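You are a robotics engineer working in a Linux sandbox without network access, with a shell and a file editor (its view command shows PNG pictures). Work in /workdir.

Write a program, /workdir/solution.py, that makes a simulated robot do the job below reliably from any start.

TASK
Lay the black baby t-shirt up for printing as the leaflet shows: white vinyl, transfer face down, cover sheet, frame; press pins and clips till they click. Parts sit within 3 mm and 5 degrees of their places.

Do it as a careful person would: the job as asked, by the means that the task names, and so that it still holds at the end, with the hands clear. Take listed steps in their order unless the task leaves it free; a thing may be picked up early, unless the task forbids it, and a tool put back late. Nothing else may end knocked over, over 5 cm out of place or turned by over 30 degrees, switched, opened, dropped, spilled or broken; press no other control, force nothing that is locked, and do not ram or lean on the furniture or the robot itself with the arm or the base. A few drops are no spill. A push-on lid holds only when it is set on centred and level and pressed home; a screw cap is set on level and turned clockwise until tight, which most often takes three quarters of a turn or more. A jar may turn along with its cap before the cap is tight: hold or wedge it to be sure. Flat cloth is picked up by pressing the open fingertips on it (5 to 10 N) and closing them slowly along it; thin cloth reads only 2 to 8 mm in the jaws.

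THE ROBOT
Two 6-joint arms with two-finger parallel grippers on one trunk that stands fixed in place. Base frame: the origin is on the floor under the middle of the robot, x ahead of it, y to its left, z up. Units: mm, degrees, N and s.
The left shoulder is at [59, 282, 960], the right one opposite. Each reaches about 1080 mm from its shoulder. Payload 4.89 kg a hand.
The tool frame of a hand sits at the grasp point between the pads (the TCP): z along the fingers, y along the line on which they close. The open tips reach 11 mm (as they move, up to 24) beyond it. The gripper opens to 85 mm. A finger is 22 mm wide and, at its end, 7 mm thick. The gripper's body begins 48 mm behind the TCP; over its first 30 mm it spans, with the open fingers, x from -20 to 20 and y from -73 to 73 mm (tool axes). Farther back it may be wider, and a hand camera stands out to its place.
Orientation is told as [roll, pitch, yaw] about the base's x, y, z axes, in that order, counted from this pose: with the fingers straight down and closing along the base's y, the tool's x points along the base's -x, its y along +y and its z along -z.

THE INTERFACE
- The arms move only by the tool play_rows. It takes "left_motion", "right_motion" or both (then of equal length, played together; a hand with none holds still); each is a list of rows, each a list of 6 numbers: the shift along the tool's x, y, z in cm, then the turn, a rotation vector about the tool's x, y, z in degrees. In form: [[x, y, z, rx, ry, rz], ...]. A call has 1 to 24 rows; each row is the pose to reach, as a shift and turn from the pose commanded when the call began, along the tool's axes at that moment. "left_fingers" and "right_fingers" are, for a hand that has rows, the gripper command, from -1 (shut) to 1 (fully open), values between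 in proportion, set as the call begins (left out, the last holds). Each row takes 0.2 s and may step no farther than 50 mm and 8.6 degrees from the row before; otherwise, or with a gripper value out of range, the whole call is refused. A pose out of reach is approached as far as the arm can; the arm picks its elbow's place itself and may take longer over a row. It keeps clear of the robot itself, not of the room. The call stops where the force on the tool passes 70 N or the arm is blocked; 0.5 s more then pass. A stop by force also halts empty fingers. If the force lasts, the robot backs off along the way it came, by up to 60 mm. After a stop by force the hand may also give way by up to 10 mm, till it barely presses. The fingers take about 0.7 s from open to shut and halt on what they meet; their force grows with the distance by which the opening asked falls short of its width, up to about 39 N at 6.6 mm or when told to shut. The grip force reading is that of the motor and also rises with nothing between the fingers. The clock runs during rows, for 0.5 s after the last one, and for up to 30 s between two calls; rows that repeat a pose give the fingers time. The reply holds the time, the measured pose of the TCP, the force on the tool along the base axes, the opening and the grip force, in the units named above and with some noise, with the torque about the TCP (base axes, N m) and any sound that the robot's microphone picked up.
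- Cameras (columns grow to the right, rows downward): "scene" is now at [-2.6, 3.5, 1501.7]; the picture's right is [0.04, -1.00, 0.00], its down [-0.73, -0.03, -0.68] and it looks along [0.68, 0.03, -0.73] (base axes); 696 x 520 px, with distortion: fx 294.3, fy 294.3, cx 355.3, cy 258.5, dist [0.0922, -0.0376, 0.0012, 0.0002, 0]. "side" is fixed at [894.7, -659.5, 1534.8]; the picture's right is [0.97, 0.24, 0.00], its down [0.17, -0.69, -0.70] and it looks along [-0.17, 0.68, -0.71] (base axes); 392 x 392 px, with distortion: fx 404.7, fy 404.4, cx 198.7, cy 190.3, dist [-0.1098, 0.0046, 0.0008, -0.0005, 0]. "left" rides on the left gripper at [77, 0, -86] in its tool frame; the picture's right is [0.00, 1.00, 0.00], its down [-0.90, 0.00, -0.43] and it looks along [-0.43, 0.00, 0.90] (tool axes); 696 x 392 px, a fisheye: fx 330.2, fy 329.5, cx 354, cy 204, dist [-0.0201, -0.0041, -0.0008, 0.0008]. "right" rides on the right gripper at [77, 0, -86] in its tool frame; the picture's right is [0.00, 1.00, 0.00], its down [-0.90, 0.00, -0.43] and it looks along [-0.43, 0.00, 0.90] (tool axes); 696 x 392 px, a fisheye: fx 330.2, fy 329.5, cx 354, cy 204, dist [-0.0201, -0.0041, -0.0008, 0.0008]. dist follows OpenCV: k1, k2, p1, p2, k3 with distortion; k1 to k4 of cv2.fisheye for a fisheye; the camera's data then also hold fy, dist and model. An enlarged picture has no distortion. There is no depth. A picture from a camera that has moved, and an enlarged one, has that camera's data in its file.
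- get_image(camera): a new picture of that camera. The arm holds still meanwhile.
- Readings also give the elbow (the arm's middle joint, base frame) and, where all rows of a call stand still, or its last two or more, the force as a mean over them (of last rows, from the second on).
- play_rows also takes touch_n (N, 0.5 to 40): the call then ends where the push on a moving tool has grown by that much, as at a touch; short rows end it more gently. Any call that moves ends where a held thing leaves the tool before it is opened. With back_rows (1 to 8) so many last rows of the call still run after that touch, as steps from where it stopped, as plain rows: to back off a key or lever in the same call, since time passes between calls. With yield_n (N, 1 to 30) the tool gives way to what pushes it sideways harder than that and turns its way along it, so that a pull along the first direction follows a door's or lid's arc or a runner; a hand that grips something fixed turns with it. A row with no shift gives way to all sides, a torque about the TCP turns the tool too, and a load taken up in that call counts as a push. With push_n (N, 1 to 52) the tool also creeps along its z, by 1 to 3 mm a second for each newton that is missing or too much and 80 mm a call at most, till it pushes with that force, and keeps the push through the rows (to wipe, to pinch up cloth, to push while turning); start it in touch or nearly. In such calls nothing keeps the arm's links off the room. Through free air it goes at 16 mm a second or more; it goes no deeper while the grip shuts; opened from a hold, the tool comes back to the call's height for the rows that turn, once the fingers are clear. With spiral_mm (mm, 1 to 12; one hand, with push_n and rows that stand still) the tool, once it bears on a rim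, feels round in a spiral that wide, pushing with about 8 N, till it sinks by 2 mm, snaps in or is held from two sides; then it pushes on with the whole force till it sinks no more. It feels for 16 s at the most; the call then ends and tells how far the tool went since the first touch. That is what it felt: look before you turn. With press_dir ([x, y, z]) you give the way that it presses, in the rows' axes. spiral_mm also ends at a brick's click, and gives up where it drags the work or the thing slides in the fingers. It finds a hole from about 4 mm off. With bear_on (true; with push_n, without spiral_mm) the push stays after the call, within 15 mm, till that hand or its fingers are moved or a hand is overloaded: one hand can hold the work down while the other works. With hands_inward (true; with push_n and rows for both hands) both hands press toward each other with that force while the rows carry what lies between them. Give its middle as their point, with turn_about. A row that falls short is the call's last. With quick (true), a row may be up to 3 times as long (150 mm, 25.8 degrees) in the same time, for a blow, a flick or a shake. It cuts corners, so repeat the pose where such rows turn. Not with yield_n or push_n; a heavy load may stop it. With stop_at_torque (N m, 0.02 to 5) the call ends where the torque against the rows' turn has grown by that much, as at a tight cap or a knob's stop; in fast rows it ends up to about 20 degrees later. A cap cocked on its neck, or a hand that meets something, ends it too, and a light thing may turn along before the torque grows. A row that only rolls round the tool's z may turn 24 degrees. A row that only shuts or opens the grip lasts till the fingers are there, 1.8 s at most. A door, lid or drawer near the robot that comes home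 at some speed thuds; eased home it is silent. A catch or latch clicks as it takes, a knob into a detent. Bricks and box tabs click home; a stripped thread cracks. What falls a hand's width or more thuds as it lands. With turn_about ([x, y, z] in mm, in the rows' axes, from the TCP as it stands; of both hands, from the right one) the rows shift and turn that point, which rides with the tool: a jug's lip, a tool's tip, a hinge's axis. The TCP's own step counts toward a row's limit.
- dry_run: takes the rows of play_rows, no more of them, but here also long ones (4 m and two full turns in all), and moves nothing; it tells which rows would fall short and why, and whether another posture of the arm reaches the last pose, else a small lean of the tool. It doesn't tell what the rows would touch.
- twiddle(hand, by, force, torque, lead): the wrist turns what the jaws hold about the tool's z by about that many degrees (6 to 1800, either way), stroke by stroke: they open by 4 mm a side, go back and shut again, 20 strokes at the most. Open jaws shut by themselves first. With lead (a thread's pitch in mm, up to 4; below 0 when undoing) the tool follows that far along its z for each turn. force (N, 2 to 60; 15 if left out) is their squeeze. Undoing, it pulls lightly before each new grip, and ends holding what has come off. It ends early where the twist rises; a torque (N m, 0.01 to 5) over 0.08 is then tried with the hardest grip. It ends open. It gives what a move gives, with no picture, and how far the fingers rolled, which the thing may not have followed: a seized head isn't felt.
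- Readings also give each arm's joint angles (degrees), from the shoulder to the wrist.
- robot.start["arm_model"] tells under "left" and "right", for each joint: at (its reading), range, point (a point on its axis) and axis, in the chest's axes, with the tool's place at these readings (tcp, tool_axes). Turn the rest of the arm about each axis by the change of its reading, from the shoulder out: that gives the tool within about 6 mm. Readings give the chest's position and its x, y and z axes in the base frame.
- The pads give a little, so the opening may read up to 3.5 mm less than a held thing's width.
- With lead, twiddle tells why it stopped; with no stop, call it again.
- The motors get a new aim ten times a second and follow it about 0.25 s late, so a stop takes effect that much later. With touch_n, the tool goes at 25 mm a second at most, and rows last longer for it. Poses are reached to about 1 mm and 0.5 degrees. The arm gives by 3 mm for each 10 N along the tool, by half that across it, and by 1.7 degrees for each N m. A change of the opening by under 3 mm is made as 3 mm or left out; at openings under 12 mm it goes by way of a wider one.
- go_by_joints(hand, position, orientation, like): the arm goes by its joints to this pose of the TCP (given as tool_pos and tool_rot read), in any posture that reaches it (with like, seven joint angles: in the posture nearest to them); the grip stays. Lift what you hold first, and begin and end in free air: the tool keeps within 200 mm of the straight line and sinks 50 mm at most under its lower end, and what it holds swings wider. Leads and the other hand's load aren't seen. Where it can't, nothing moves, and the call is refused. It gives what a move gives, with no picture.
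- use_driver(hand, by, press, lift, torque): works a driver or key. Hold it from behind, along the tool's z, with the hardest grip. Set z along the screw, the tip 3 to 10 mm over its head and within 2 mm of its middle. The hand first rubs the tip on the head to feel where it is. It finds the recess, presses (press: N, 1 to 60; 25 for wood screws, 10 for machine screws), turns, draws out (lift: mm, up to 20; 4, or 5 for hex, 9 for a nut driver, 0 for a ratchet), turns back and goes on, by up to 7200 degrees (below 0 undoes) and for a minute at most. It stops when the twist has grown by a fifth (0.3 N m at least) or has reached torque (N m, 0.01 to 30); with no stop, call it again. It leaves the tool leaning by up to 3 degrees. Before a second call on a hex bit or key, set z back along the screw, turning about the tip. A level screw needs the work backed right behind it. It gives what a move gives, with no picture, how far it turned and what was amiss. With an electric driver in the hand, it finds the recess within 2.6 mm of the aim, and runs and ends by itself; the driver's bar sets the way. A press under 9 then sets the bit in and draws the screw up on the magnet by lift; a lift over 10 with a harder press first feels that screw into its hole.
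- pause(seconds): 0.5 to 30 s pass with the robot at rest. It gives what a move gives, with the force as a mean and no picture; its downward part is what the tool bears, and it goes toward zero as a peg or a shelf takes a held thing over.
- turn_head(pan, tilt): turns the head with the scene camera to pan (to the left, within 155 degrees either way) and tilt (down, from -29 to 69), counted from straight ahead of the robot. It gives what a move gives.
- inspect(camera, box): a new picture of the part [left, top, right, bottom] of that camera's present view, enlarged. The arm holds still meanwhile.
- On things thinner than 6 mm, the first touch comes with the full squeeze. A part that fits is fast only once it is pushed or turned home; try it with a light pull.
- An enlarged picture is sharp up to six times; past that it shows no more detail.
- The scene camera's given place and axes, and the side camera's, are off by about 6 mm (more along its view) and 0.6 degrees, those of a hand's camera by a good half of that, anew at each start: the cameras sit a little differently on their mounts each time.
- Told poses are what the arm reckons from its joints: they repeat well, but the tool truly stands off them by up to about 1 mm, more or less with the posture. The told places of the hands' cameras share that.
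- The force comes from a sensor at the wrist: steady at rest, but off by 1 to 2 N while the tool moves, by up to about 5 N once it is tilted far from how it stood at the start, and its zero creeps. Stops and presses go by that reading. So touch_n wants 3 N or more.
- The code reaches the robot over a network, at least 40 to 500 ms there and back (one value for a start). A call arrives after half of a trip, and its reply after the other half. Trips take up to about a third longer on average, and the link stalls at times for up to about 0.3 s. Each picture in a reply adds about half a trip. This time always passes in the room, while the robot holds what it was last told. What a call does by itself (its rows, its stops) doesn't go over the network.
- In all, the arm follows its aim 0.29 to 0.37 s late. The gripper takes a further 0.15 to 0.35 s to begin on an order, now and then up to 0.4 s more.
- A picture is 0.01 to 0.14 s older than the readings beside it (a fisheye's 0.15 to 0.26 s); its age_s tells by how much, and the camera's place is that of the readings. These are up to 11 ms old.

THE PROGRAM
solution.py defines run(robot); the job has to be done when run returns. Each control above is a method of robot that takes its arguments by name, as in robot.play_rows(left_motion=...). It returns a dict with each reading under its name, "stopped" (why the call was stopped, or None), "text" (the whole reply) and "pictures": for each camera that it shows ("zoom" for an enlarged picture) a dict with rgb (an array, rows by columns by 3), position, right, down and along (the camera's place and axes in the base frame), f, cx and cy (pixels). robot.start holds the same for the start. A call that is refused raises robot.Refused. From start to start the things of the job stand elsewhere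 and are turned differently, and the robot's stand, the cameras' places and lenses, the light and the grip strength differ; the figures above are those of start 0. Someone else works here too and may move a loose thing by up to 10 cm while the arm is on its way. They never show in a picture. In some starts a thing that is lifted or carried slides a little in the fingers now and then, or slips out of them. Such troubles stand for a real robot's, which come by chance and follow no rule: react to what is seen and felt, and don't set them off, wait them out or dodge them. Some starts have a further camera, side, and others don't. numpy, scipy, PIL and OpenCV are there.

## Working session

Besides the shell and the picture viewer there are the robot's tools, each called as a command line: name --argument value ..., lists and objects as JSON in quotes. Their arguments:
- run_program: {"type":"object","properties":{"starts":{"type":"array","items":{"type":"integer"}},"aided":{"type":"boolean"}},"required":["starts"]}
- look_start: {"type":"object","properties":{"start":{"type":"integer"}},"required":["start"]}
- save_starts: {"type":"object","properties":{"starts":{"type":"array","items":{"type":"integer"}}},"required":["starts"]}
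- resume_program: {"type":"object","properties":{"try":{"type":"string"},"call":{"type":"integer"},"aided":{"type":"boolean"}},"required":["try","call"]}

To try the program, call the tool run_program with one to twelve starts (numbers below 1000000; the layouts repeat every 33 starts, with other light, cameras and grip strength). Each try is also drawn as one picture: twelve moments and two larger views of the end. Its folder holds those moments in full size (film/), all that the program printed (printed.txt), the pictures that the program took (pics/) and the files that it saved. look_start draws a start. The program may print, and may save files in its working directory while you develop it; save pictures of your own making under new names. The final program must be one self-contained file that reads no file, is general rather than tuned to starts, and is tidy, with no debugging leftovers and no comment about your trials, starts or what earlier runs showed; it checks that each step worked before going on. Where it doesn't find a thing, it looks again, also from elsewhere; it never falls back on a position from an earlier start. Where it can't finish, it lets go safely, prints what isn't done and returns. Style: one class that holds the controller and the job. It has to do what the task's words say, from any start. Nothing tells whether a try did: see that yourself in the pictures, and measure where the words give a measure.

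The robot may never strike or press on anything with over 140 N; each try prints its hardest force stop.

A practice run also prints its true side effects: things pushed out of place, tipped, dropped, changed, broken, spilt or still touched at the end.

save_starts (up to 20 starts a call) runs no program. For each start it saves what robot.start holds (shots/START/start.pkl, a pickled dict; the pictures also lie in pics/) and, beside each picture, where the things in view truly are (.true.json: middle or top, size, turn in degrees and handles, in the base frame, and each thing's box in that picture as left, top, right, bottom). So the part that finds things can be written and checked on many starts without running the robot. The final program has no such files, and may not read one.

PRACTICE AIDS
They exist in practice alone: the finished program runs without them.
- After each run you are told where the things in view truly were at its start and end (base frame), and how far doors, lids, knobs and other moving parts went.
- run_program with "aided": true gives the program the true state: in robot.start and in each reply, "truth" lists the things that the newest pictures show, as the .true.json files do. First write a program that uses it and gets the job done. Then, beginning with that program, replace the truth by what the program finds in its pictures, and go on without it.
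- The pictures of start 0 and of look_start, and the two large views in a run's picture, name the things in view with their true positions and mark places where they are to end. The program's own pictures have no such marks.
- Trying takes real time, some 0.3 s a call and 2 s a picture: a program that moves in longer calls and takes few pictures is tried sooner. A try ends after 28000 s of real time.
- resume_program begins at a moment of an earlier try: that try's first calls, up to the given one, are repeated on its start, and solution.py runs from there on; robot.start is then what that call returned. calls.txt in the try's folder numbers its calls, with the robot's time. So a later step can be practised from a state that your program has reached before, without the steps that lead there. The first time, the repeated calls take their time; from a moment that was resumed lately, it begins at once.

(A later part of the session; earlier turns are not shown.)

```bash
cd /workdir; cat src/00_head.py src/10_math.py src/20_body.py
```

```text
"""Lay a baby t-shirt up on its printing platen, step by step as the leaflet shows.

Lengths are in mm and angles in degrees; a pose is a 4 x 4 matrix. The platen's own frame lies on
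its top face midway between the two pin holes, with y toward the collar end. Each flat part's frame
lies on its underside, so that it coincides with the platen's in plan once the part is laid.
"""
import collections
import contextlib
import functools
import itertools
import re

import cv2
import numpy as np
from scipy.spatial import cKDTree
from scipy.spatial.transform import Rotation


class LayUp:
    """Controller and job."""

    # ---- The robot.
    HANDS = ("left", "right")
    SIDE = {"left": 1, "right": -1}
    DOWN = np.diag([-1.0, 1.0, -1.0, 1.0])
    LENS = np.array([[0, -0.9026, -0.4305, 77], [1, 0, 0, 0], [0, -0.4305, 0.9026, -86], [0, 0, 0, 1]])
    SHOULDER = (60.0, 420.0, 960.0)
    UPPER_ARM, FOREARM, WRIST_ASIDE, WRIST_AHEAD, WRIST_TO_TCP = 425.0, 392.0, 134.0, 100.0, 242.0
    STRETCH_LIMIT, ROLL_LIMIT = 811.0, 168.0

    # ---- The workplace: boxes (x0, x1, y0, y1, z0, z1) about the middle of the work table's top.
    TABLE_HEIGHT = 720.0
    TABLE_FROM_PLATEN = (0.0, 108.0, 0.0, 90.0)
    TABLE_HALF = (300.0, 349.0)
    CUPBOARD = [(-305, 320, 347, 1100, 147, 186), (-295, 320, 358, 1100, -720, 150)]
    NEIGHBOURS = [(5, 135, 385, 500, 180, 214), (165, 260, 405, 535, 180, 410),
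                  (-85, 320, -1100, -349, -30, 22), (-20, 230, -620, -408, 20, 140),
                  (305, 400, -1100, 1100, -720, 900)]
    LEAFLET = dict(foot=166.0, y=(-322.0, 102.0), lean=20.0, length=310.0)

    # ---- The platen and the parts.
    PLATEN_HEIGHT = 22.0
    PLATEN = (-102, 102, -70, 106)
    PIN_HOLES = ((-73.0, 0.0), (73.0, 0.0))
    POSTS = ((-92.0, -43.0), (92.0, -43.0), (-92.0, 43.0), (92.0, 43.0))
    POST_TOP, PIN_TOP = 36.0, 36.0
    PIN_LENGTH, PIN_STUB = 47.0, 11.0
    CLIP_RADIUS, CLIP_HEIGHT = 8.0, 18.0
    # plates: (x0, x1, y0, y1); holes: (x, y, r); tabs: (x, y, turn, width, gauge, top); seat: over the platen.
    FLAT = {
        "pad": dict(plates=((-62, 62, -57, 93), (26, 52, 93, 106)), thick=4.0, holes=(),
                    tabs=((39, 104.5, 0, 26, 3.0, 23.5),), seat=1.2),
        "shirt": dict(plates=((-62, 62, -56.5, 93.5), (-84, 84, -15.5, 15.5), (-18, 18, 93.5, 114)), thick=2.5,
                      holes=((-73, 0, 4.5), (73, 0, 4.5)), tabs=((0, 112.5, 0, 36, 3.0, 30),), seat=7.5),
        "vinyl": dict(plates=((-83, 83, -48, 48), (-59, -31, -68, -48)), thick=0.8,
                      holes=((-73, 0, 4.6), (73, 0, 4.6)), tabs=((-45, -67.4, 0, 28, 1.2, 19),), seat=20.0),
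        "transfer": dict(plates=((-83, 83, -48, 48), (-14, 14, -68, -48)), thick=0.8,
                         holes=((-73, 0, 4.6), (73, 0, 4.6)), tabs=((0, -67.4, 0, 28, 1.2, 19),), seat=21.0),
        "cover": dict(plates=((-83, 83, -48, 48), (31, 59, -68, -48)), thick=0.8,
                      holes=((-73, 0, 4.6), (73, 0, 4.6)), tabs=((45, -67.4, 0, 28, 1.2, 19),), seat=22.0),
        "frame": dict(plates=((-101, -80, -52, 52), (80, 101, -52, 52), (-80, 80, -52, -36), (-80, 80, 36, 52)),
                      thick=2.0, holes=tuple((x, y, 3.4) for x, y in POSTS),
                      tabs=((-99.5, 0, 90, 30, 3.0, 23), (99.5, 0, 90, 30, 3.0, 23)), seat=23.0),
    }
    PAD_SQUASH = 0.165  # by this share the soft pad shortens between the fingers
    CLOTH = (-56, 56, -50, 79, 0, 12)
    PARTS = ("pad", "pin 1", "pin 2", "shirt", "vinyl", "transfer", "cover", "frame",
             "clip 1", "clip 2", "clip 3", "clip 4")
    # Round parts, as (height, radius) from the lower end.
    ROUND = {"pin": ((0, 4), (11, 4), (11, 6.5), (16, 6.5), (16, 4), (43.5, 4), (47, 1.7)),
             "clip": ((0, 8), (16.3, 8), (18, 6.4))}
    PIN_PATCHES = ((-1, (-29, 29, -9, 9)), (0, (-25, 25, -6, 6)), (1, (-23, 23, -3.5, 3.5)))
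    BLOCK, BLOCK_HOLES = (-40, 40, -18, 18, 0, 14), ((-22.0, 0, 4.7), (22.0, 0, 4.7))
    CLIP_SEAT = 27.0
    HOVER, LOW_LIFT, DRAG_STEP = 50.0, 28.0, 90.0
    MARGINS = (1.2, 0.2)  # the room that the fingers are given: as a rule, and where nothing else will do
    SEARCH = ((0, 0), (1.6, 0), (-1.6, 0), (0, 1.6), (0, -1.6))
    # A hold: the tool's pose in the thing's frame, the opening to come with and the width held.
    Hold = collections.namedtuple("Hold", "cost hand grip opening width")
    # A move: "lay" a part in its place, "shift" it on the table or "drag" it; out clears the platen first.
    Move = collections.namedtuple("Move", "how hold goal out")
    # Tones are log(red / green), log(blue / green) and log brightness; COLOURS are less the table's.
    WOOD = (0.25, -0.42, 4.8)
    COLOURS = {"table": (0.0, 0.0, 0.0), "table in half shade": (0.02, 0.0, -0.25), "table in shade": (0.02, 0.0, -0.5),
               "red": (0.72, -0.04, -0.45), "shirt": (-0.17, 0.33, -1.25), "platen": (-0.18, 0.35, -0.5),
               "vinyl": (-0.33, 0.42, 0.15), "transfer": (-0.16, 0.29, 0.42), "frame": (-0.68, 0.8, -0.6),
               "cover": (0.23, -0.2, -0.48), "cover in glare": (0.15, -0.03, -0.28)}

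    class Setback(Exception):
        """A step went wrong and may be tried again."""

    class Astray(Setback):
        """A setback after which the parts have to be sought anew."""

    def __init__(self, robot):
        self.robot = robot
        self.state = dict(robot.start)
        self.lenses = {hand: {key: robot.start["pictures"][hand][key] for key in ("f", "cx", "cy")}
                       for hand in self.HANDS}
        self.lens_error = {hand: np.eye(4) for hand in (*self.HANDS, "scene")}
        self.wood = {}
        self.platen = {}
        self.table = None
        self.furniture = None
        self.things = {}
        self.laid = []
        self.held = None
        self.heard = ""
        self.failed = []
        self.upset = None
        self.measured = None
        self.lost_track = True
        self.margin = self.MARGINS[0]

    # ------------------------------------------------------------------ poses

    @staticmethod
    def pose(shift=(0, 0, 0), turn=(0, 0, 0)):
        """The pose with this position and rotation vector."""
        result = np.eye(4)
        result[:3, :3] = cv2.Rodrigues(np.radians(np.asarray(turn, float)))[0]
        result[:3, 3] = shift
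        return result

    @classmethod
    def level(cls, x, y, z, yaw=0.0):
        return cls.pose((x, y, z), (0, 0, yaw))

    @staticmethod
    def apply(pose, points):
        return np.asarray(points, float) @ pose[:3, :3].T + pose[:3, 3]

    @staticmethod
    def shifted(pose, shift):
        """The pose moved along the base axes."""
        result = pose.copy()
        result[:3, 3] += shift
        return result

    @classmethod
    def raised(cls, pose, height):
        return cls.shifted(pose, (0, 0, height))

    @staticmethod
    def twist(pose):
        """Position and rotation vector of a pose, as six numbers."""
        return np.r_[pose[:3, 3], Rotation.from_matrix(pose[:3, :3]).as_rotvec(degrees=True)]

    @staticmethod
    def yaw_of(pose):
        return np.degrees(np.arctan2(pose[1, 0] - pose[0, 1], pose[0, 0] + pose[1, 1]))

    @staticmethod
    def tilt_of(pose):
        return np.degrees(np.arccos(np.clip(pose[2, 2], -1, 1)))

    @classmethod
    def tool_pose(cls, tips, yaw, lean=0.0, roll=0.0, opening=0.0):
        """The tool pose with the fingertips at a point; lean > 0 lifts the camera's side."""
        result = cls.level(*tips, yaw) @ cls.pose(turn=(roll, lean, 0)) @ cls.DOWN
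        return result @ cls.pose((0, 0, -cls.tip_reach(opening)))

    @staticmethod
    def tip_reach(opening):
        """How far the fingertips stand beyond the TCP."""
        return np.sqrt(57.5 ** 2 - (opening / 2 - 5.7) ** 2) - 33.0

    @classmethod
    def blend(cls, start, end, long_way=False, step=12.0):
        """Poses from start (left out) to end; the yaw and the lean within it change evenly."""
        parts = []
        for pose in (start, end):
            upright = pose @ cls.DOWN
            yaw = cls.yaw_of(upright)
            parts.append((yaw, cls.twist(cls.level(0, 0, 0, -yaw) @ upright)[3:]))
        (yaw, lean), (end_yaw, end_lean) = parts
        turn = (end_yaw - yaw + 180) % 360 - 180
        if long_way:
            turn -= 360 * np.sign(turn)
        shift = end[:3, 3] - start[:3, 3]
        angle = abs(turn) + np.linalg.norm(end_lean - lean)
        count = int(max(1, np.ceil(np.linalg.norm(shift) / step), np.ceil(angle * 3 / step)))
        share = np.arange(1, count + 1)[:, None] / count
        turns = (Rotation.from_rotvec((yaw + turn * share) * [0, 0, 1], degrees=True)
                 * Rotation.from_rotvec(lean + (end_lean - lean) * share, degrees=True))
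        poses = np.tile(np.eye(4), (count, 1, 1))
        poses[:, :3, :3] = turns.as_matrix() @ cls.DOWN[:3, :3]
        poses[:, :3, 3] = start[:3, 3] + shift * share
        return poses

    # ------------------------------------------------------------------ the robot's body and the room

    def arm(self, hand, poses):
        """The arm's posture at tool poses: its spare stretch, its wrist's roll and bend, and its joints' places."""
        side = self.SIDE[hand]
        base = np.multiply(self.SHOULDER, (1, side, 1))
        along = poses[:, :3, 2]
        wrist = poses[:, :3, 3] - self.WRIST_TO_TCP * along
        to_wrist = wrist - base
        spread = np.maximum(np.hypot(to_wrist[:, 0], to_wrist[:, 1]), self.WRIST_ASIDE)
        pan = np.arctan2(to_wrist[:, 1], to_wrist[:, 0]) + side * np.arcsin(self.WRIST_ASIDE / spread)
        out = np.stack([np.cos(pan), np.sin(pan), 0 * pan], 1)
        across = np.cross([0, 0, 1.0], out)
        ahead = np.cross(along, across)
        bend = np.linalg.norm(ahead, axis=1)
        ahead /= np.maximum(bend, 1e-9)[:, None]
        knuckle = wrist - self.WRIST_AHEAD * ahead
        far, high = np.sum((knuckle - base) * out, 1), knuckle[:, 2] - base[2]
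        stretch = np.hypot(far, high)
        cosine = (self.UPPER_ARM ** 2 + stretch ** 2 - self.FOREARM ** 2) / (2 * self.UPPER_ARM * stretch)
        rise = np.arctan2(high, far) + np.arccos(np.clip(cosine, -1, 1))
        elbow = base + self.UPPER_ARM * (np.cos(rise)[:, None] * out + np.sin(rise)[:, None] * [0, 0, 1])
        roll = np.degrees(np.arctan2(-np.sum(poses[:, :3, 1] * ahead, 1), -np.sum(poses[:, :3, 0] * ahead, 1)))
        return self.STRETCH_LIMIT - stretch, roll, bend, (base, elbow, knuckle, wrist, -side * across)

    def links(self, hand, poses):
        """Balls (x, y, z, r) along the arm's links at tool poses."""
        base, elbow, knuckle, wrist, inward = self.arm(hand, poses)[3]
        along = poses[:, :3, 2]
        links = [((base + elbow) / 2 + 138 * inward, elbow + 138 * inward, 3, 58),
                 (elbow + 138 * inward, elbow - 10 * inward, 3, 62),
                 (elbow + 7 * inward, knuckle - 127 * inward, 11, 62),
                 (knuckle - 147 * inward, knuckle - 90 * inward, 3, 62),
                 (knuckle - 90 * inward, knuckle, 3, 50),
                 (knuckle, wrist + 0.1 * (wrist - knuckle), 4, 48),
                 (wrist - 20 * along, wrist + 90 * along, 5, 45)]
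        return np.stack([np.c_[a + (b - a) * share, np.full(len(a), radius)]
                         for a, b, count, radius in links for share in np.linspace(0, 1, count)], 1)

    def reach(self, hand, poses):
        """Spare stretch at each pose; below 0 where the arm can't take it."""
        spare, roll, bend, _ = self.arm(hand, np.asarray(poses))
        return np.where((np.abs(roll) > self.ROLL_LIMIT) | (bend < 0.4) | (spare > 560), -100.0, spare)

    @classmethod
    @functools.cache
    def gripper(cls, opening):
        """Balls (x, y, z, r) that fill the gripper, in the tool frame."""
        half, tip = opening / 2, cls.tip_reach(opening)
        crank = np.array([57 + 5 * opening / 85, -65 - 24 * opening / 85])
        balls = []
        for s in (-1, 1):
            balls += [(x, s * (half + y), tip - 1, 1) for x in (-10, 0, 10) for y in (1, 6.5)]
            balls += [(x, s * (half + 3.8), tip - z, 3.8) for x in (-7.4, 0, 7.4) for z in range(4, 38, 5)]
            balls += [(x, s * (half + 8), tip - z, 4.5) for x in (-4, 4) for z in range(11, 40, 7)]
            balls += [(x, s * (half + y), tip - z, 8) for x in (-7, 7) for y, z in ((8, 44), (17, 48))]
            for share in np.linspace(0, 1, 5):
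                y, z = np.array([half + 25.5, tip - 51]) * (1 - share) + crank * share
                balls += [(x, s * y, z, 8.5) for x in (-8, 8)]
                y, z = np.array([half + 7.5, tip - 54]) * (1 - share) + np.array([13, -72]) * share
                balls += [(x, s * y, z, 7.5) for x in (-12.5, 0, 12.5)]
            balls += [(0, s * 20, -72, 23), (0, s * 45, -78, 12)]
        balls += [(0, 0, z, 39) for z in (-98, -116, -134)]
        balls += [(81, 0, -94, 22), (58, 0, -108, 9)]
        balls += [(-40, y, z, 15) for y in (-6, 6) for z in (-80, -98)]
        return np.array(balls, float)

    @staticmethod
    def solids(pose, boxes, rounding=0.0):
        """Rows of (turn 9, middle 3, half size 3, rounding in plan) for boxes given in a pose's frame."""
        boxes = np.asarray(boxes, float).reshape(-1, 3, 2)
        middles = boxes.mean(2) @ pose[:3, :3].T + pose[:3, 3]
        turns = np.tile(pose[:3, :3].ravel(), (len(boxes), 1))
        return np.c_[turns, middles, np.ptp(boxes, axis=2) / 2, np.full(len(boxes), rounding)]

    @classmethod
    def rod(cls, pose, x, y, radius, bottom, top):
        return cls.solids(pose, [(x - radius, x + radius, y - radius, y + radius, bottom, top)], radius)

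    @staticmethod
    def gaps(balls, solids):
        """Distance from each ball (any leading shape) to the nearest solid."""
        flat = balls.reshape(-1, 4)
        nearest = np.full(len(flat), 200.0)
        low, high = flat[:, :3].min(0) - 100, flat[:, :3].max(0) + 100
        for row in solids:
            turn, middle, half, rounding = row[:9].reshape(3, 3), row[9:12], row[12:15], row[15]
            extent = np.abs(turn) @ half
            if np.any(middle + extent < low) or np.any(middle - extent > high):
                continue
            q = np.abs((flat[:, :3] - middle) @ turn) - half
            qx, qy = q[:, 0] + rounding, q[:, 1] + rounding
            plan = np.hypot(np.maximum(qx, 0), np.maximum(qy, 0)) + np.minimum(np.maximum(qx, qy), 0) - rounding
            gap = np.hypot(np.maximum(plan, 0), np.maximum(q[:, 2], 0)) + np.minimum(np.maximum(plan, q[:, 2]), 0)
            nearest = np.minimum(nearest, gap - flat[:, 3])
        return nearest.reshape(balls.shape[:-1])

    @staticmethod
    def carried(poses, balls):
        """Balls given in the tool frame, at each of the poses."""
        points = np.einsum("nij,kj->nki", poses[:, :3, :3], balls[:, :3]) + poses[:, None, :3, 3]
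        return np.dstack([points, np.tile(balls[:, 3], (len(poses), 1))])

    def set_table(self, table):
        """Places the furniture round the work table."""
        self.table = table
        leaf = self.LEAFLET
        foot = table @ self.pose((leaf["foot"], 0, 0), (0, leaf["lean"], 0))
        self.furniture = np.vstack([self.solids(table, self.CUPBOARD + self.NEIGHBOURS),
                                    self.solids(foot, [(0, 150, *leaf["y"], 0, leaf["length"])])])

    @staticmethod
    def kind(name):
        return name.split()[0]

    def shape(self, name, pose):
        """The solids of one thing. A pin's or clip's frame has z along it, from its lower end."""
        kind = self.kind(name)
        if kind == "pin":
            return np.vstack([self.rod(pose, 0, 0, 4, 0, self.PIN_LENGTH),
                              self.rod(pose, 0, 0, 6.5, self.PIN_STUB, self.PIN_STUB + 5)])
        if kind == "clip":
            return self.rod(pose, 0, 0, self.CLIP_RADIUS, 0, self.CLIP_HEIGHT)
        if kind == "block":
            return self.solids(pose, [self.BLOCK])
        if kind == "platen":
            return np.vstack([self.solids(pose, [(*self.PLATEN, -self.PLATEN_HEIGHT, 0)])]
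                             + [self.rod(pose, x, y, 4.5, 0, self.POST_TOP) for x, y in self.POSTS])
        part = self.FLAT[kind]
        rows = [self.solids(pose, [(*plate, 0, part["thick"]) for plate in part["plates"]]
                            + [self.CLOTH] * (kind == "shirt"))]
        for x, y, turn, width, gauge, top in part["tabs"]:
            rows.append(self.solids(pose @ self.level(x, y, 0, turn),
                                    [(-width / 2, width / 2, -gauge / 2, gauge / 2, 0, top)]))
        return np.vstack(rows)

    def clutter(self, *without):
        """The solids of everything on the table but the named things."""
        rows = [self.shape(name, pose) for name, pose in self.things.items() if name not in without]
        return np.vstack(rows + [np.zeros((0, 16))])

    def filling(self, name, step=10.0):
        """Small balls over the faces of a thing, in its own frame."""
        balls = []
        for row in self.shape(name, np.eye(4)):
            half, rounding = row[12:15], row[15]
            inner = half - [rounding, rounding, min(rounding, half[2])]
            grid = np.meshgrid(*[np.linspace(-h, h, int(np.ceil(2 * h / step)) + 1) for h in inner])
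            points = np.stack(grid, -1).reshape(-1, 3) @ row[:9].reshape(3, 3).T + row[9:12]
            balls.append(np.c_[points, np.full(len(points), rounding)])
        return np.vstack(balls)

    def room(self, hand, poses, opening, clutter=None, load=None):
        """Least gap at each pose between arm, gripper or load and the room; below 0 if out of reach."""
        poses = np.asarray(poses)
        result = np.where(self.reach(hand, poses) < 0, -100.0, 100.0)
        able = result > 0
        if self.furniture is None or not able.any():
            return result
        hand_balls = self.gripper(opening)
        balls = self.carried(poses[able], hand_balls if load is None else np.vstack([hand_balls, load]))
        links = self.links(hand, poses[able])
        top = self.table[2, 3]
        bulky = np.flatnonzero(hand_balls[:, 3] > 5)
        least = [self.gaps(balls, self.furniture).min(1) - 2,
                 self.gaps(links, self.furniture).min(1) - 6,
                 (links[..., 2] - links[..., 3]).min(1) - top - 70,
                 (balls[:, bulky, 2] - balls[:, bulky, 3]).min(1) - top - 4]
        if clutter is not None:
            least.append(self.gaps(balls, clutter).min(1))
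        result[able] = np.min(least, axis=0)
        return result
```

```bash
cd /workdir; cat src/30_move.py src/50_find.py
```

```text
    # ------------------------------------------------------------------ moving

    def tool(self, hand):
        """The measured pose of a hand."""
        result = np.eye(4)
        result[:3, :3] = Rotation.from_euler("xyz", self.state[hand + "_tool_rot"], degrees=True).as_matrix()
        result[:3, 3] = self.state[hand + "_tool_pos"]
        return result @ self.DOWN

    def opening(self, hand):
        return max(self.state[hand + "_width"], 0.0)

    def force(self, hand):
        return np.array(self.state[hand + "_wrist_force"])

    def note(self, reply):
        self.state.update(reply)
        self.heard += " " + reply["text"]
        return reply

    def rows(self, hand, poses, opening=None, **options):
        """One call through these poses; returns why it stopped, if it did."""
        back = np.linalg.inv(self.tool(hand))
        rows = [(self.twist(back @ pose) * [0.1, 0.1, 0.1, 1, 1, 1]).tolist() for pose in poses]
        options[hand + "_motion"] = rows
        if opening is not None:
            options[hand + "_fingers"] = float(np.clip(opening / 42.5 - 1, -1, 1))
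        try:
            stopped = self.note(self.robot.play_rows(**options))["stopped"]
        except self.robot.Refused as refusal:
            raise self.Setback(f"a move was refused: {refusal}") from refusal
        held = self.held
        if held and held["hand"] == hand and ("left the tool" in (stopped or "") or not self.gripping(held["hold"])):
            name, pose, self.held = held["name"], self.tool(hand) @ held["pose"], None
            self.say("dropped at", self.show(pose))
            under = self.level(*pose[:2, 3], self.table[2, 3], self.yaw_of(pose))
            self.things[name] = under @ self.resting(self.kind(name))
            raise self.Setback(f"the {name} left the fingers")
        return stopped

    def set_fingers(self, hand, opening):
        self.rows(hand, [self.tool(hand)], opening)
        return self.opening(hand)

    def follow(self, hand, path, opening=None):
        """Runs along a finely stepped path, easing in and out; returns why it stopped, if it did."""
        pieces = np.array_split(np.asarray(path), int(np.ceil(len(path) / 36)))
        for piece in pieces:
            count = len(piece)
            picks = sorted({0, count - 1, max(count - 2, 0), *range(0, count, 2)})
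            stopped = self.rows(hand, [piece[i] for i in picks] + [piece[-1]] * 2, opening)
            opening = None
            if stopped:
                return stopped
        return None

    def line(self, hand, goal, opening=None, step=12.0):
        return self.follow(hand, self.blend(self.tool(hand), goal, step=step), opening)

    def settle(self, hand, goal, within=0.5):
        """Comes to a nearby pose and corrects what the joints' friction leaves over."""
        for _ in range(4):
            error = self.twist(np.linalg.inv(self.tool(hand)) @ goal)
            aside = np.linalg.norm((goal[:3, 3] - self.tool(hand)[:3, 3]) * [1, 1, 0.5])
            if aside < within and np.linalg.norm(error[3:]) < 0.7 * within:
                return None
            stopped = self.line(hand, goal, step=6.0)
            if stopped:
                return stopped
            within *= 1.2
        return None

    def feel(self, hand, goal, force=4.0, step=1.5):
        """Creeps toward a pose till something is touched; returns why it stopped, if it did."""
        path = self.blend(self.tool(hand), goal, step=step)
        for piece in np.array_split(path, int(np.ceil(len(path) / 22))):
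            stopped = self.rows(hand, list(piece) + [piece[-1]], touch_n=force)
            if stopped:
                return stopped
        return None

    def wiggle(self, hand, goal, force):
        """Creeps down to a pose in small circles, to get past an edge; returns why it stopped, if it did."""
        drop = self.tool(hand)[2, 3] - goal[2, 3]
        turns = np.arange(1, 24) * np.pi / 4
        heights = np.maximum(drop - 0.3 * np.arange(1, 24), 0)
        path = [self.shifted(goal, (1.4 * np.cos(turn), 1.4 * np.sin(turn), height)) for turn, height in zip(turns, heights)]
        return self.rows(hand, path + [self.raised(goal, heights[-1])], touch_n=force)

    def load(self, name, pose):
        """Balls that fill a thing at a pose in the tool frame."""
        balls = self.filling(name, 25.0)
        return np.c_[self.apply(pose, balls[:, :3]), balls[:, 3]]

    def route(self, hand, start, goal, opening, load=None, without=()):
        """A free path between two poses that are clear of the table's things, or None."""
        bulk = (opening, self.clutter(*without), load)
        if self.room(hand, [goal], *bulk)[0] < 0:
            return None
        path = self.open_route(hand, start, goal, bulk)
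        if path is None:
            first, last = self.gate(hand, start, bulk), self.gate(hand, goal, bulk)
            path = self.open_route(hand, first, last, bulk)
            if path is not None:
                path = np.concatenate([self.blend(start, first), path, self.blend(last, goal)])
        return path

    def gate(self, hand, pose, bulk):
        """The roomiest pose that a short, straight move from a pose reaches."""
        shifts = np.array([(0, 0, 0), (0, 0, 50)] + [(far * np.cos(angle), far * np.sin(angle), up) for far in (50, 110)
                                                      for angle in np.radians(range(0, 360, 45)) for up in (0, 40)])
        ways = [self.shifted(pose, share * shift) for shift in shifts for share in np.linspace(0, 1, 7)]
        gaps = self.room(hand, ways, *bulk).reshape(len(shifts), -1)
        merits = np.minimum(gaps[:, -1], 35) - 0.03 * np.linalg.norm(shifts, axis=1)
        return self.shifted(pose, shifts[np.where(gaps.min(1) > min(gaps[0, 0] - 1, 6), merits, -np.inf).argmax()])

    def open_route(self, hand, start, goal, bulk):
        """The first of some plain paths that leaves the hand and its load enough room, or None."""
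        def placed(position, turned):
            result = turned.copy()
            result[:3, 3] = position
            return result

        ends = self.room(hand, [start, goal], *bulk)
        here, there = start[:3, 3], goal[:3, 3]
        high = max(here[2], there[2])
        middle = (here + there) / 2
        centre = middle if self.table is None else self.apply(self.table, (-130, 40 * self.SIDE[hand], 0))
        hubs = [(*middle[:2], high), (*centre[:2], high), (*centre[:2], high + 70),
                (*((centre + middle) / 2)[:2], high + 30), (600, 200 * self.SIDE[hand], 1040)]
        plans = [[], [placed(there, start)], [placed(here, goal)]]
        plans += [[placed((*here[:2], z), start), placed((*there[:2], z), goal)] for z in (high, high + 35)]
        plans += [[placed(hub, start), placed(hub, goal)] for hub in hubs]
        for hub in hubs[1:] if bulk[2] is None else ():
            plans.append([placed(hub, self.tool_pose(hub, self.yaw_of(pose @ self.DOWN))) for pose in (start, goal)])
        best = (min(6.0, ends.min() - 1.5), None)
        for stops, long_way in itertools.product(plans, (False, True)):
            poses = [start, *stops, goal]
            turns = [abs((self.yaw_of(b @ self.DOWN) - self.yaw_of(a @ self.DOWN) + 180) % 360 - 180)
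                     for a, b in zip(poses, poses[1:])]
            path = np.concatenate([self.blend(a, b, long_way and i == np.argmax(turns))
                                   for i, (a, b) in enumerate(zip(poses, poses[1:]))])
            spare, roll, _, _ = self.arm(hand, path)
            if np.abs(np.diff(np.r_[self.arm(hand, start[None])[1], roll])).max() > 90 or spare.min() < -3:
                continue
            gap = self.room(hand, path, *bulk)
            astray = np.cumprod(gap <= -100).astype(bool) & (ends[0] <= -100)
            least = gap[~astray].min(initial=100)
            if least > max(best[0], -20):
                best = (least + 1, path)
                if least > min(14.0, ends.min() - 1.5):
                    break
        return best[1]

    def travel(self, hand, goal, opening=None):
        """Takes a hand through free air to a pose, with the other out of its way."""
        if goal[0, 3] > 480:
            self.park(self.HANDS[1 - self.HANDS.index(hand)])
        load = self.load(self.held["name"], self.held["pose"]) if self.held and self.held["hand"] == hand else None
        for _ in range(3):
            path = self.route(hand, self.tool(hand), goal, max(self.opening(hand), opening or 0.0), load)
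            if path is None:
                raise self.Setback(f"there is no free way for the {hand} hand")
            if self.follow(hand, path, opening):
                raise self.Setback(f"the {hand} hand was stopped on its way")
            if np.linalg.norm(self.tool(hand)[:3, 3] - goal[:3, 3]) < 4:
                return
        raise self.Setback(f"the {hand} hand does not get to its place")

    def rise(self, hand, height):
        """Lifts a hand straight up."""
        goal = self.raised(self.tool(hand), height)
        if self.line(hand, goal):
            self.line(hand, goal)

    def park(self, hand):
        rest = self.tool_pose((420, 400 * self.SIDE[hand], 1040), 0)
        if np.linalg.norm(self.tool(hand)[:3, 3] - rest[:3, 3]) > 20:
            self.travel(hand, rest)

    # ------------------------------------------------------------------ finding the workplace

    def viewpoints(self, hand, points, distances, asides=((-14, 0), (2, 0)), leans=(-25, -10, 5, 20), rolls=(0,)):
        """Free tool poses whose camera faces the points, and the share of the points that each sees."""
        target = points.mean(0)
        heading = np.degrees(np.arctan2(target[1] - 420 * self.SIDE[hand], target[0] - 60))
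        poses = []
        for yaw, lean, roll, distance, (down, right) in itertools.product(
                range(-90, 91, 30), leans, rolls, distances, asides):
            pose = self.tool_pose((0, 0, 0), heading + yaw, lean, roll)
            camera = pose @ self.LENS
            ray = camera[:3, :3] @ np.r_[np.tan(np.radians([right, down])), 1]
            poses.append(self.shifted(pose, target - distance * ray / np.linalg.norm(ray) - camera[:3, 3]))
        poses = np.array(poses)
        poses = poses[poses[:, 2, 3] > self.table[2, 3] + 115]
        poses = poses[self.room(hand, poses, 85.0) > 12]
        balls = self.gripper(85.0)
        balls = balls[(balls[:, 0] < 50) & (balls[:, 3] > 3)]
        centres = self.apply(np.linalg.inv(self.LENS), balls[:, :3])
        screens = np.vstack([self.furniture, self.shape("platen", self.things["platen"])[:1]])
        shares = []
        for camera in poses @ self.LENS:
            rays = self.apply(np.linalg.inv(camera), points)
            rays /= np.linalg.norm(rays, axis=1, keepdims=True)
            covered = np.sum(centres ** 2, 1) - (rays @ centres.T) ** 2 < (balls[:, 3] + 3) ** 2
            inside = (rays[:, 2] > 0.66) & (rays[:, 1] > -0.62)
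            shares.append(np.mean(inside & ~covered.any(1) & ~self.screened(camera[:3, 3], points, screens)))
        return poses, np.array(shares)

    def look(self, points, hands=HANDS, distance=260.0, unlike=(), along=np.zeros(3)):
        """A picture of the points from above, or aslant along a level axis, and not from near earlier ones."""
        options = []
        for hand in hands:
            poses, shares = self.viewpoints(hand, points, (distance, distance * 1.25))
            for pose, share in zip(poses, shares):
                eye = (pose @ self.LENS)[:3, 3]
                sight = eye - points.mean(0)
                wanted = np.sign(sight @ along) * along + (0, 0, 1)
                slant = np.degrees(np.arctan2(np.linalg.norm(np.cross(sight, wanted)), sight @ wanted))
                way = self.twist(np.linalg.inv(self.tool(hand)) @ pose)
                cost = 150 * (1 - share) + slant + 0.1 * np.linalg.norm(sight)
                cost += 0.02 * np.linalg.norm(way[:3]) + 0.04 * np.linalg.norm(way[3:])
                cost += sum(max(0.0, 130 - np.linalg.norm(eye - view["told"][:3, 3])) for view in unlike)
                options.append((cost, hand, pose))
        for _, hand, pose in sorted(options, key=lambda option: option[0])[:12]:
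            if self.route(hand, self.tool(hand), pose, 85.0) is not None:
                self.travel(hand, pose, 85.0)
                return self.picture(hand, points)
        raise self.Setback("there is no place to look from")

    def patch(self, pose, box, count=5):
        """A grid of points over a box (x0, x1, y0, y1) in a pose's frame."""
        xs, ys = np.meshgrid(np.linspace(*box[:2], count), np.linspace(*box[2:], count))
        return self.apply(pose, np.c_[xs.ravel(), ys.ravel(), np.zeros(count ** 2)])

    @staticmethod
    def grown(box, by):
        return (box[0] - by, box[1] + by, box[2] - by, box[3] + by)

    def spot_platen(self, view):
        """The rough pose of the platen in a wide picture, or None."""
        view["wood"] = np.zeros(3)
        grid, tones, seen = self.plan_view([view], (800, 0, self.TABLE_HEIGHT + self.PLATEN_HEIGHT), (330, 420), 3.0)
        tones -= self.commonest(tones[seen], self.WOOD, (0.25, 0.15, 0.1, 0.06))
        evidence = seen * (1.0 * self.coloured(tones, "platen", "shirt") - self.coloured(tones, "table"))
        score, platen = self.match(grid, evidence, [(-1, self.grown(self.PLATEN, 28)), (1, self.PLATEN)],
                                   range(-135, -44, 3))
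        if score < 0.6:
            return None
        return self.fit([view], "platen", platen, [8, 8, 0.1, 0.1, 0.1, 4], (10, 7, 5))[0]

    def set_platen(self, platen):
        """Notes the platen's pose and, from it, that of the table to which it is fixed."""
        self.things["platen"] = platen
        table = platen @ self.level(*self.TABLE_FROM_PLATEN)
        table[2, 3] = platen[2, 3] - self.PLATEN_HEIGHT
        self.set_table(table)

    def find_workplace(self):
        """Looks over the room with the head, the hands held aside, then measures the platen with each hand."""
        for hand in self.HANDS:
            self.line(hand, self.raised(self.tool(hand), max(0.0, 1050 - self.tool(hand)[2, 3])), 85.0)
            self.park(hand)
        for pan, tilt in ((0, 45), (-12, 52), (12, 38), (0, 58)):
            self.note(self.robot.turn_head(pan=pan, tilt=tilt))
            platen = self.spot_platen(self.enlarged("scene", [168, 80, 528, 440]))
            if platen is not None:
                self.set_platen(platen)
                if all(self.calibrate(hand) for hand in ("right", "left")):
                    return
                for hand in self.HANDS:
                    self.park(hand)
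        raise self.Setback("the platen was not found")

    def calibration_poses(self, hand, count=7):
        """Views of the platen that between them tell the most about the camera's mount."""
        corners = self.patch(self.things["platen"], self.grown(self.PLATEN, 6), 3)
        poses, shares = self.viewpoints(hand, corners, (215, 300), ((-14, 0), (-8, 18), (-8, -18)),
                                        (-28, -8, 12, 28), (-18, 0, 18))
        poses = poses[shares >= min(0.99, np.sort(shares)[-3 * count])]
        slopes = []
        for camera in poses @ self.LENS:
            rays = self.apply(np.linalg.inv(camera), corners)
            rows = []
            for ray, corner in zip(rays, corners - corners.mean(0)):
                for aside in np.linalg.svd(ray[None])[2][1:]:
                    outer = camera[:3, :3] @ aside
                    rows.append(np.r_[outer, np.cross(corner, outer)[2] / 57.3, aside, np.cross(ray, aside) / 57.3])
            slopes.append(np.array(rows).T @ np.array(rows))
        known = np.diag(np.array([20, 20, 20, 5, 4, 4, 5, 0.4, 0.4, 0.4]) ** -2.0)
        chosen = []
        for _ in range(count):
            gains = np.linalg.slogdet(known + np.array(slopes))[1]
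            gains[chosen] = -np.inf
            chosen.append(int(gains.argmax()))
            known = known + slopes[chosen[-1]]
        return sorted(poses[chosen], key=lambda pose: self.yaw_of(pose @ self.DOWN))

    def calibrate(self, hand):
        """Measures the platen as this arm reckons it, together with the error of its camera's mount."""
        rough = self.things["platen"]
        views = []
        for pose in self.calibration_poses(hand):
            if self.route(hand, self.tool(hand), pose, 85.0) is not None:
                self.travel(hand, pose, 85.0)
                views.append(self.picture(hand, self.patch(rough, self.grown(self.PLATEN, 25))))
        self.wood[hand] = np.median([self.wood_tone(view) for view in views], axis=0)
        rough = self.level(*rough[:3, 3], self.yaw_of(rough))
        grid, tones, seen = self.plan_view(views, rough[:3, 3], 190, 2.0)
        evidence = seen * (2.0 * self.coloured(tones, "platen", "shirt") - 1)
        rough = self.match(grid, evidence, [(-1, self.grown(self.PLATEN, 15)), (1, self.PLATEN)],
                           self.yaw_of(rough) + np.arange(-4, 5, 2))[1]
        platen, share = self.fit(views, "platen", rough, [15, 15, 4, 0.05, 0.05, 4], (10, 7, 4, 3, 2, 1.2, 1.2),
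                                 calibrate=True)
        self.say('calibrated', hand, round(share, 2), platen[:3, 3])
        if share < 0.6 or len(views) < 4:
            return False
        self.platen[hand] = self.level(*platen[:3, 3], self.yaw_of(platen))
        self.set_platen(self.platen[hand])
        return True

    def survey(self, unlike=()):
        """Pictures of the whole table top."""
        regions = [("left", (-300, -20, 20, 349)), ("left", (-20, 260, 60, 349)), ("left", (-300, -120, -150, 150)),
                   ("right", (-60, 166, -150, 150)), ("right", (-60, 166, -349, -60)), ("right", (-300, -20, -349, -20))]
        return [self.look(self.patch(self.table, box), (hand,), 310.0, unlike) for hand, box in regions]
```

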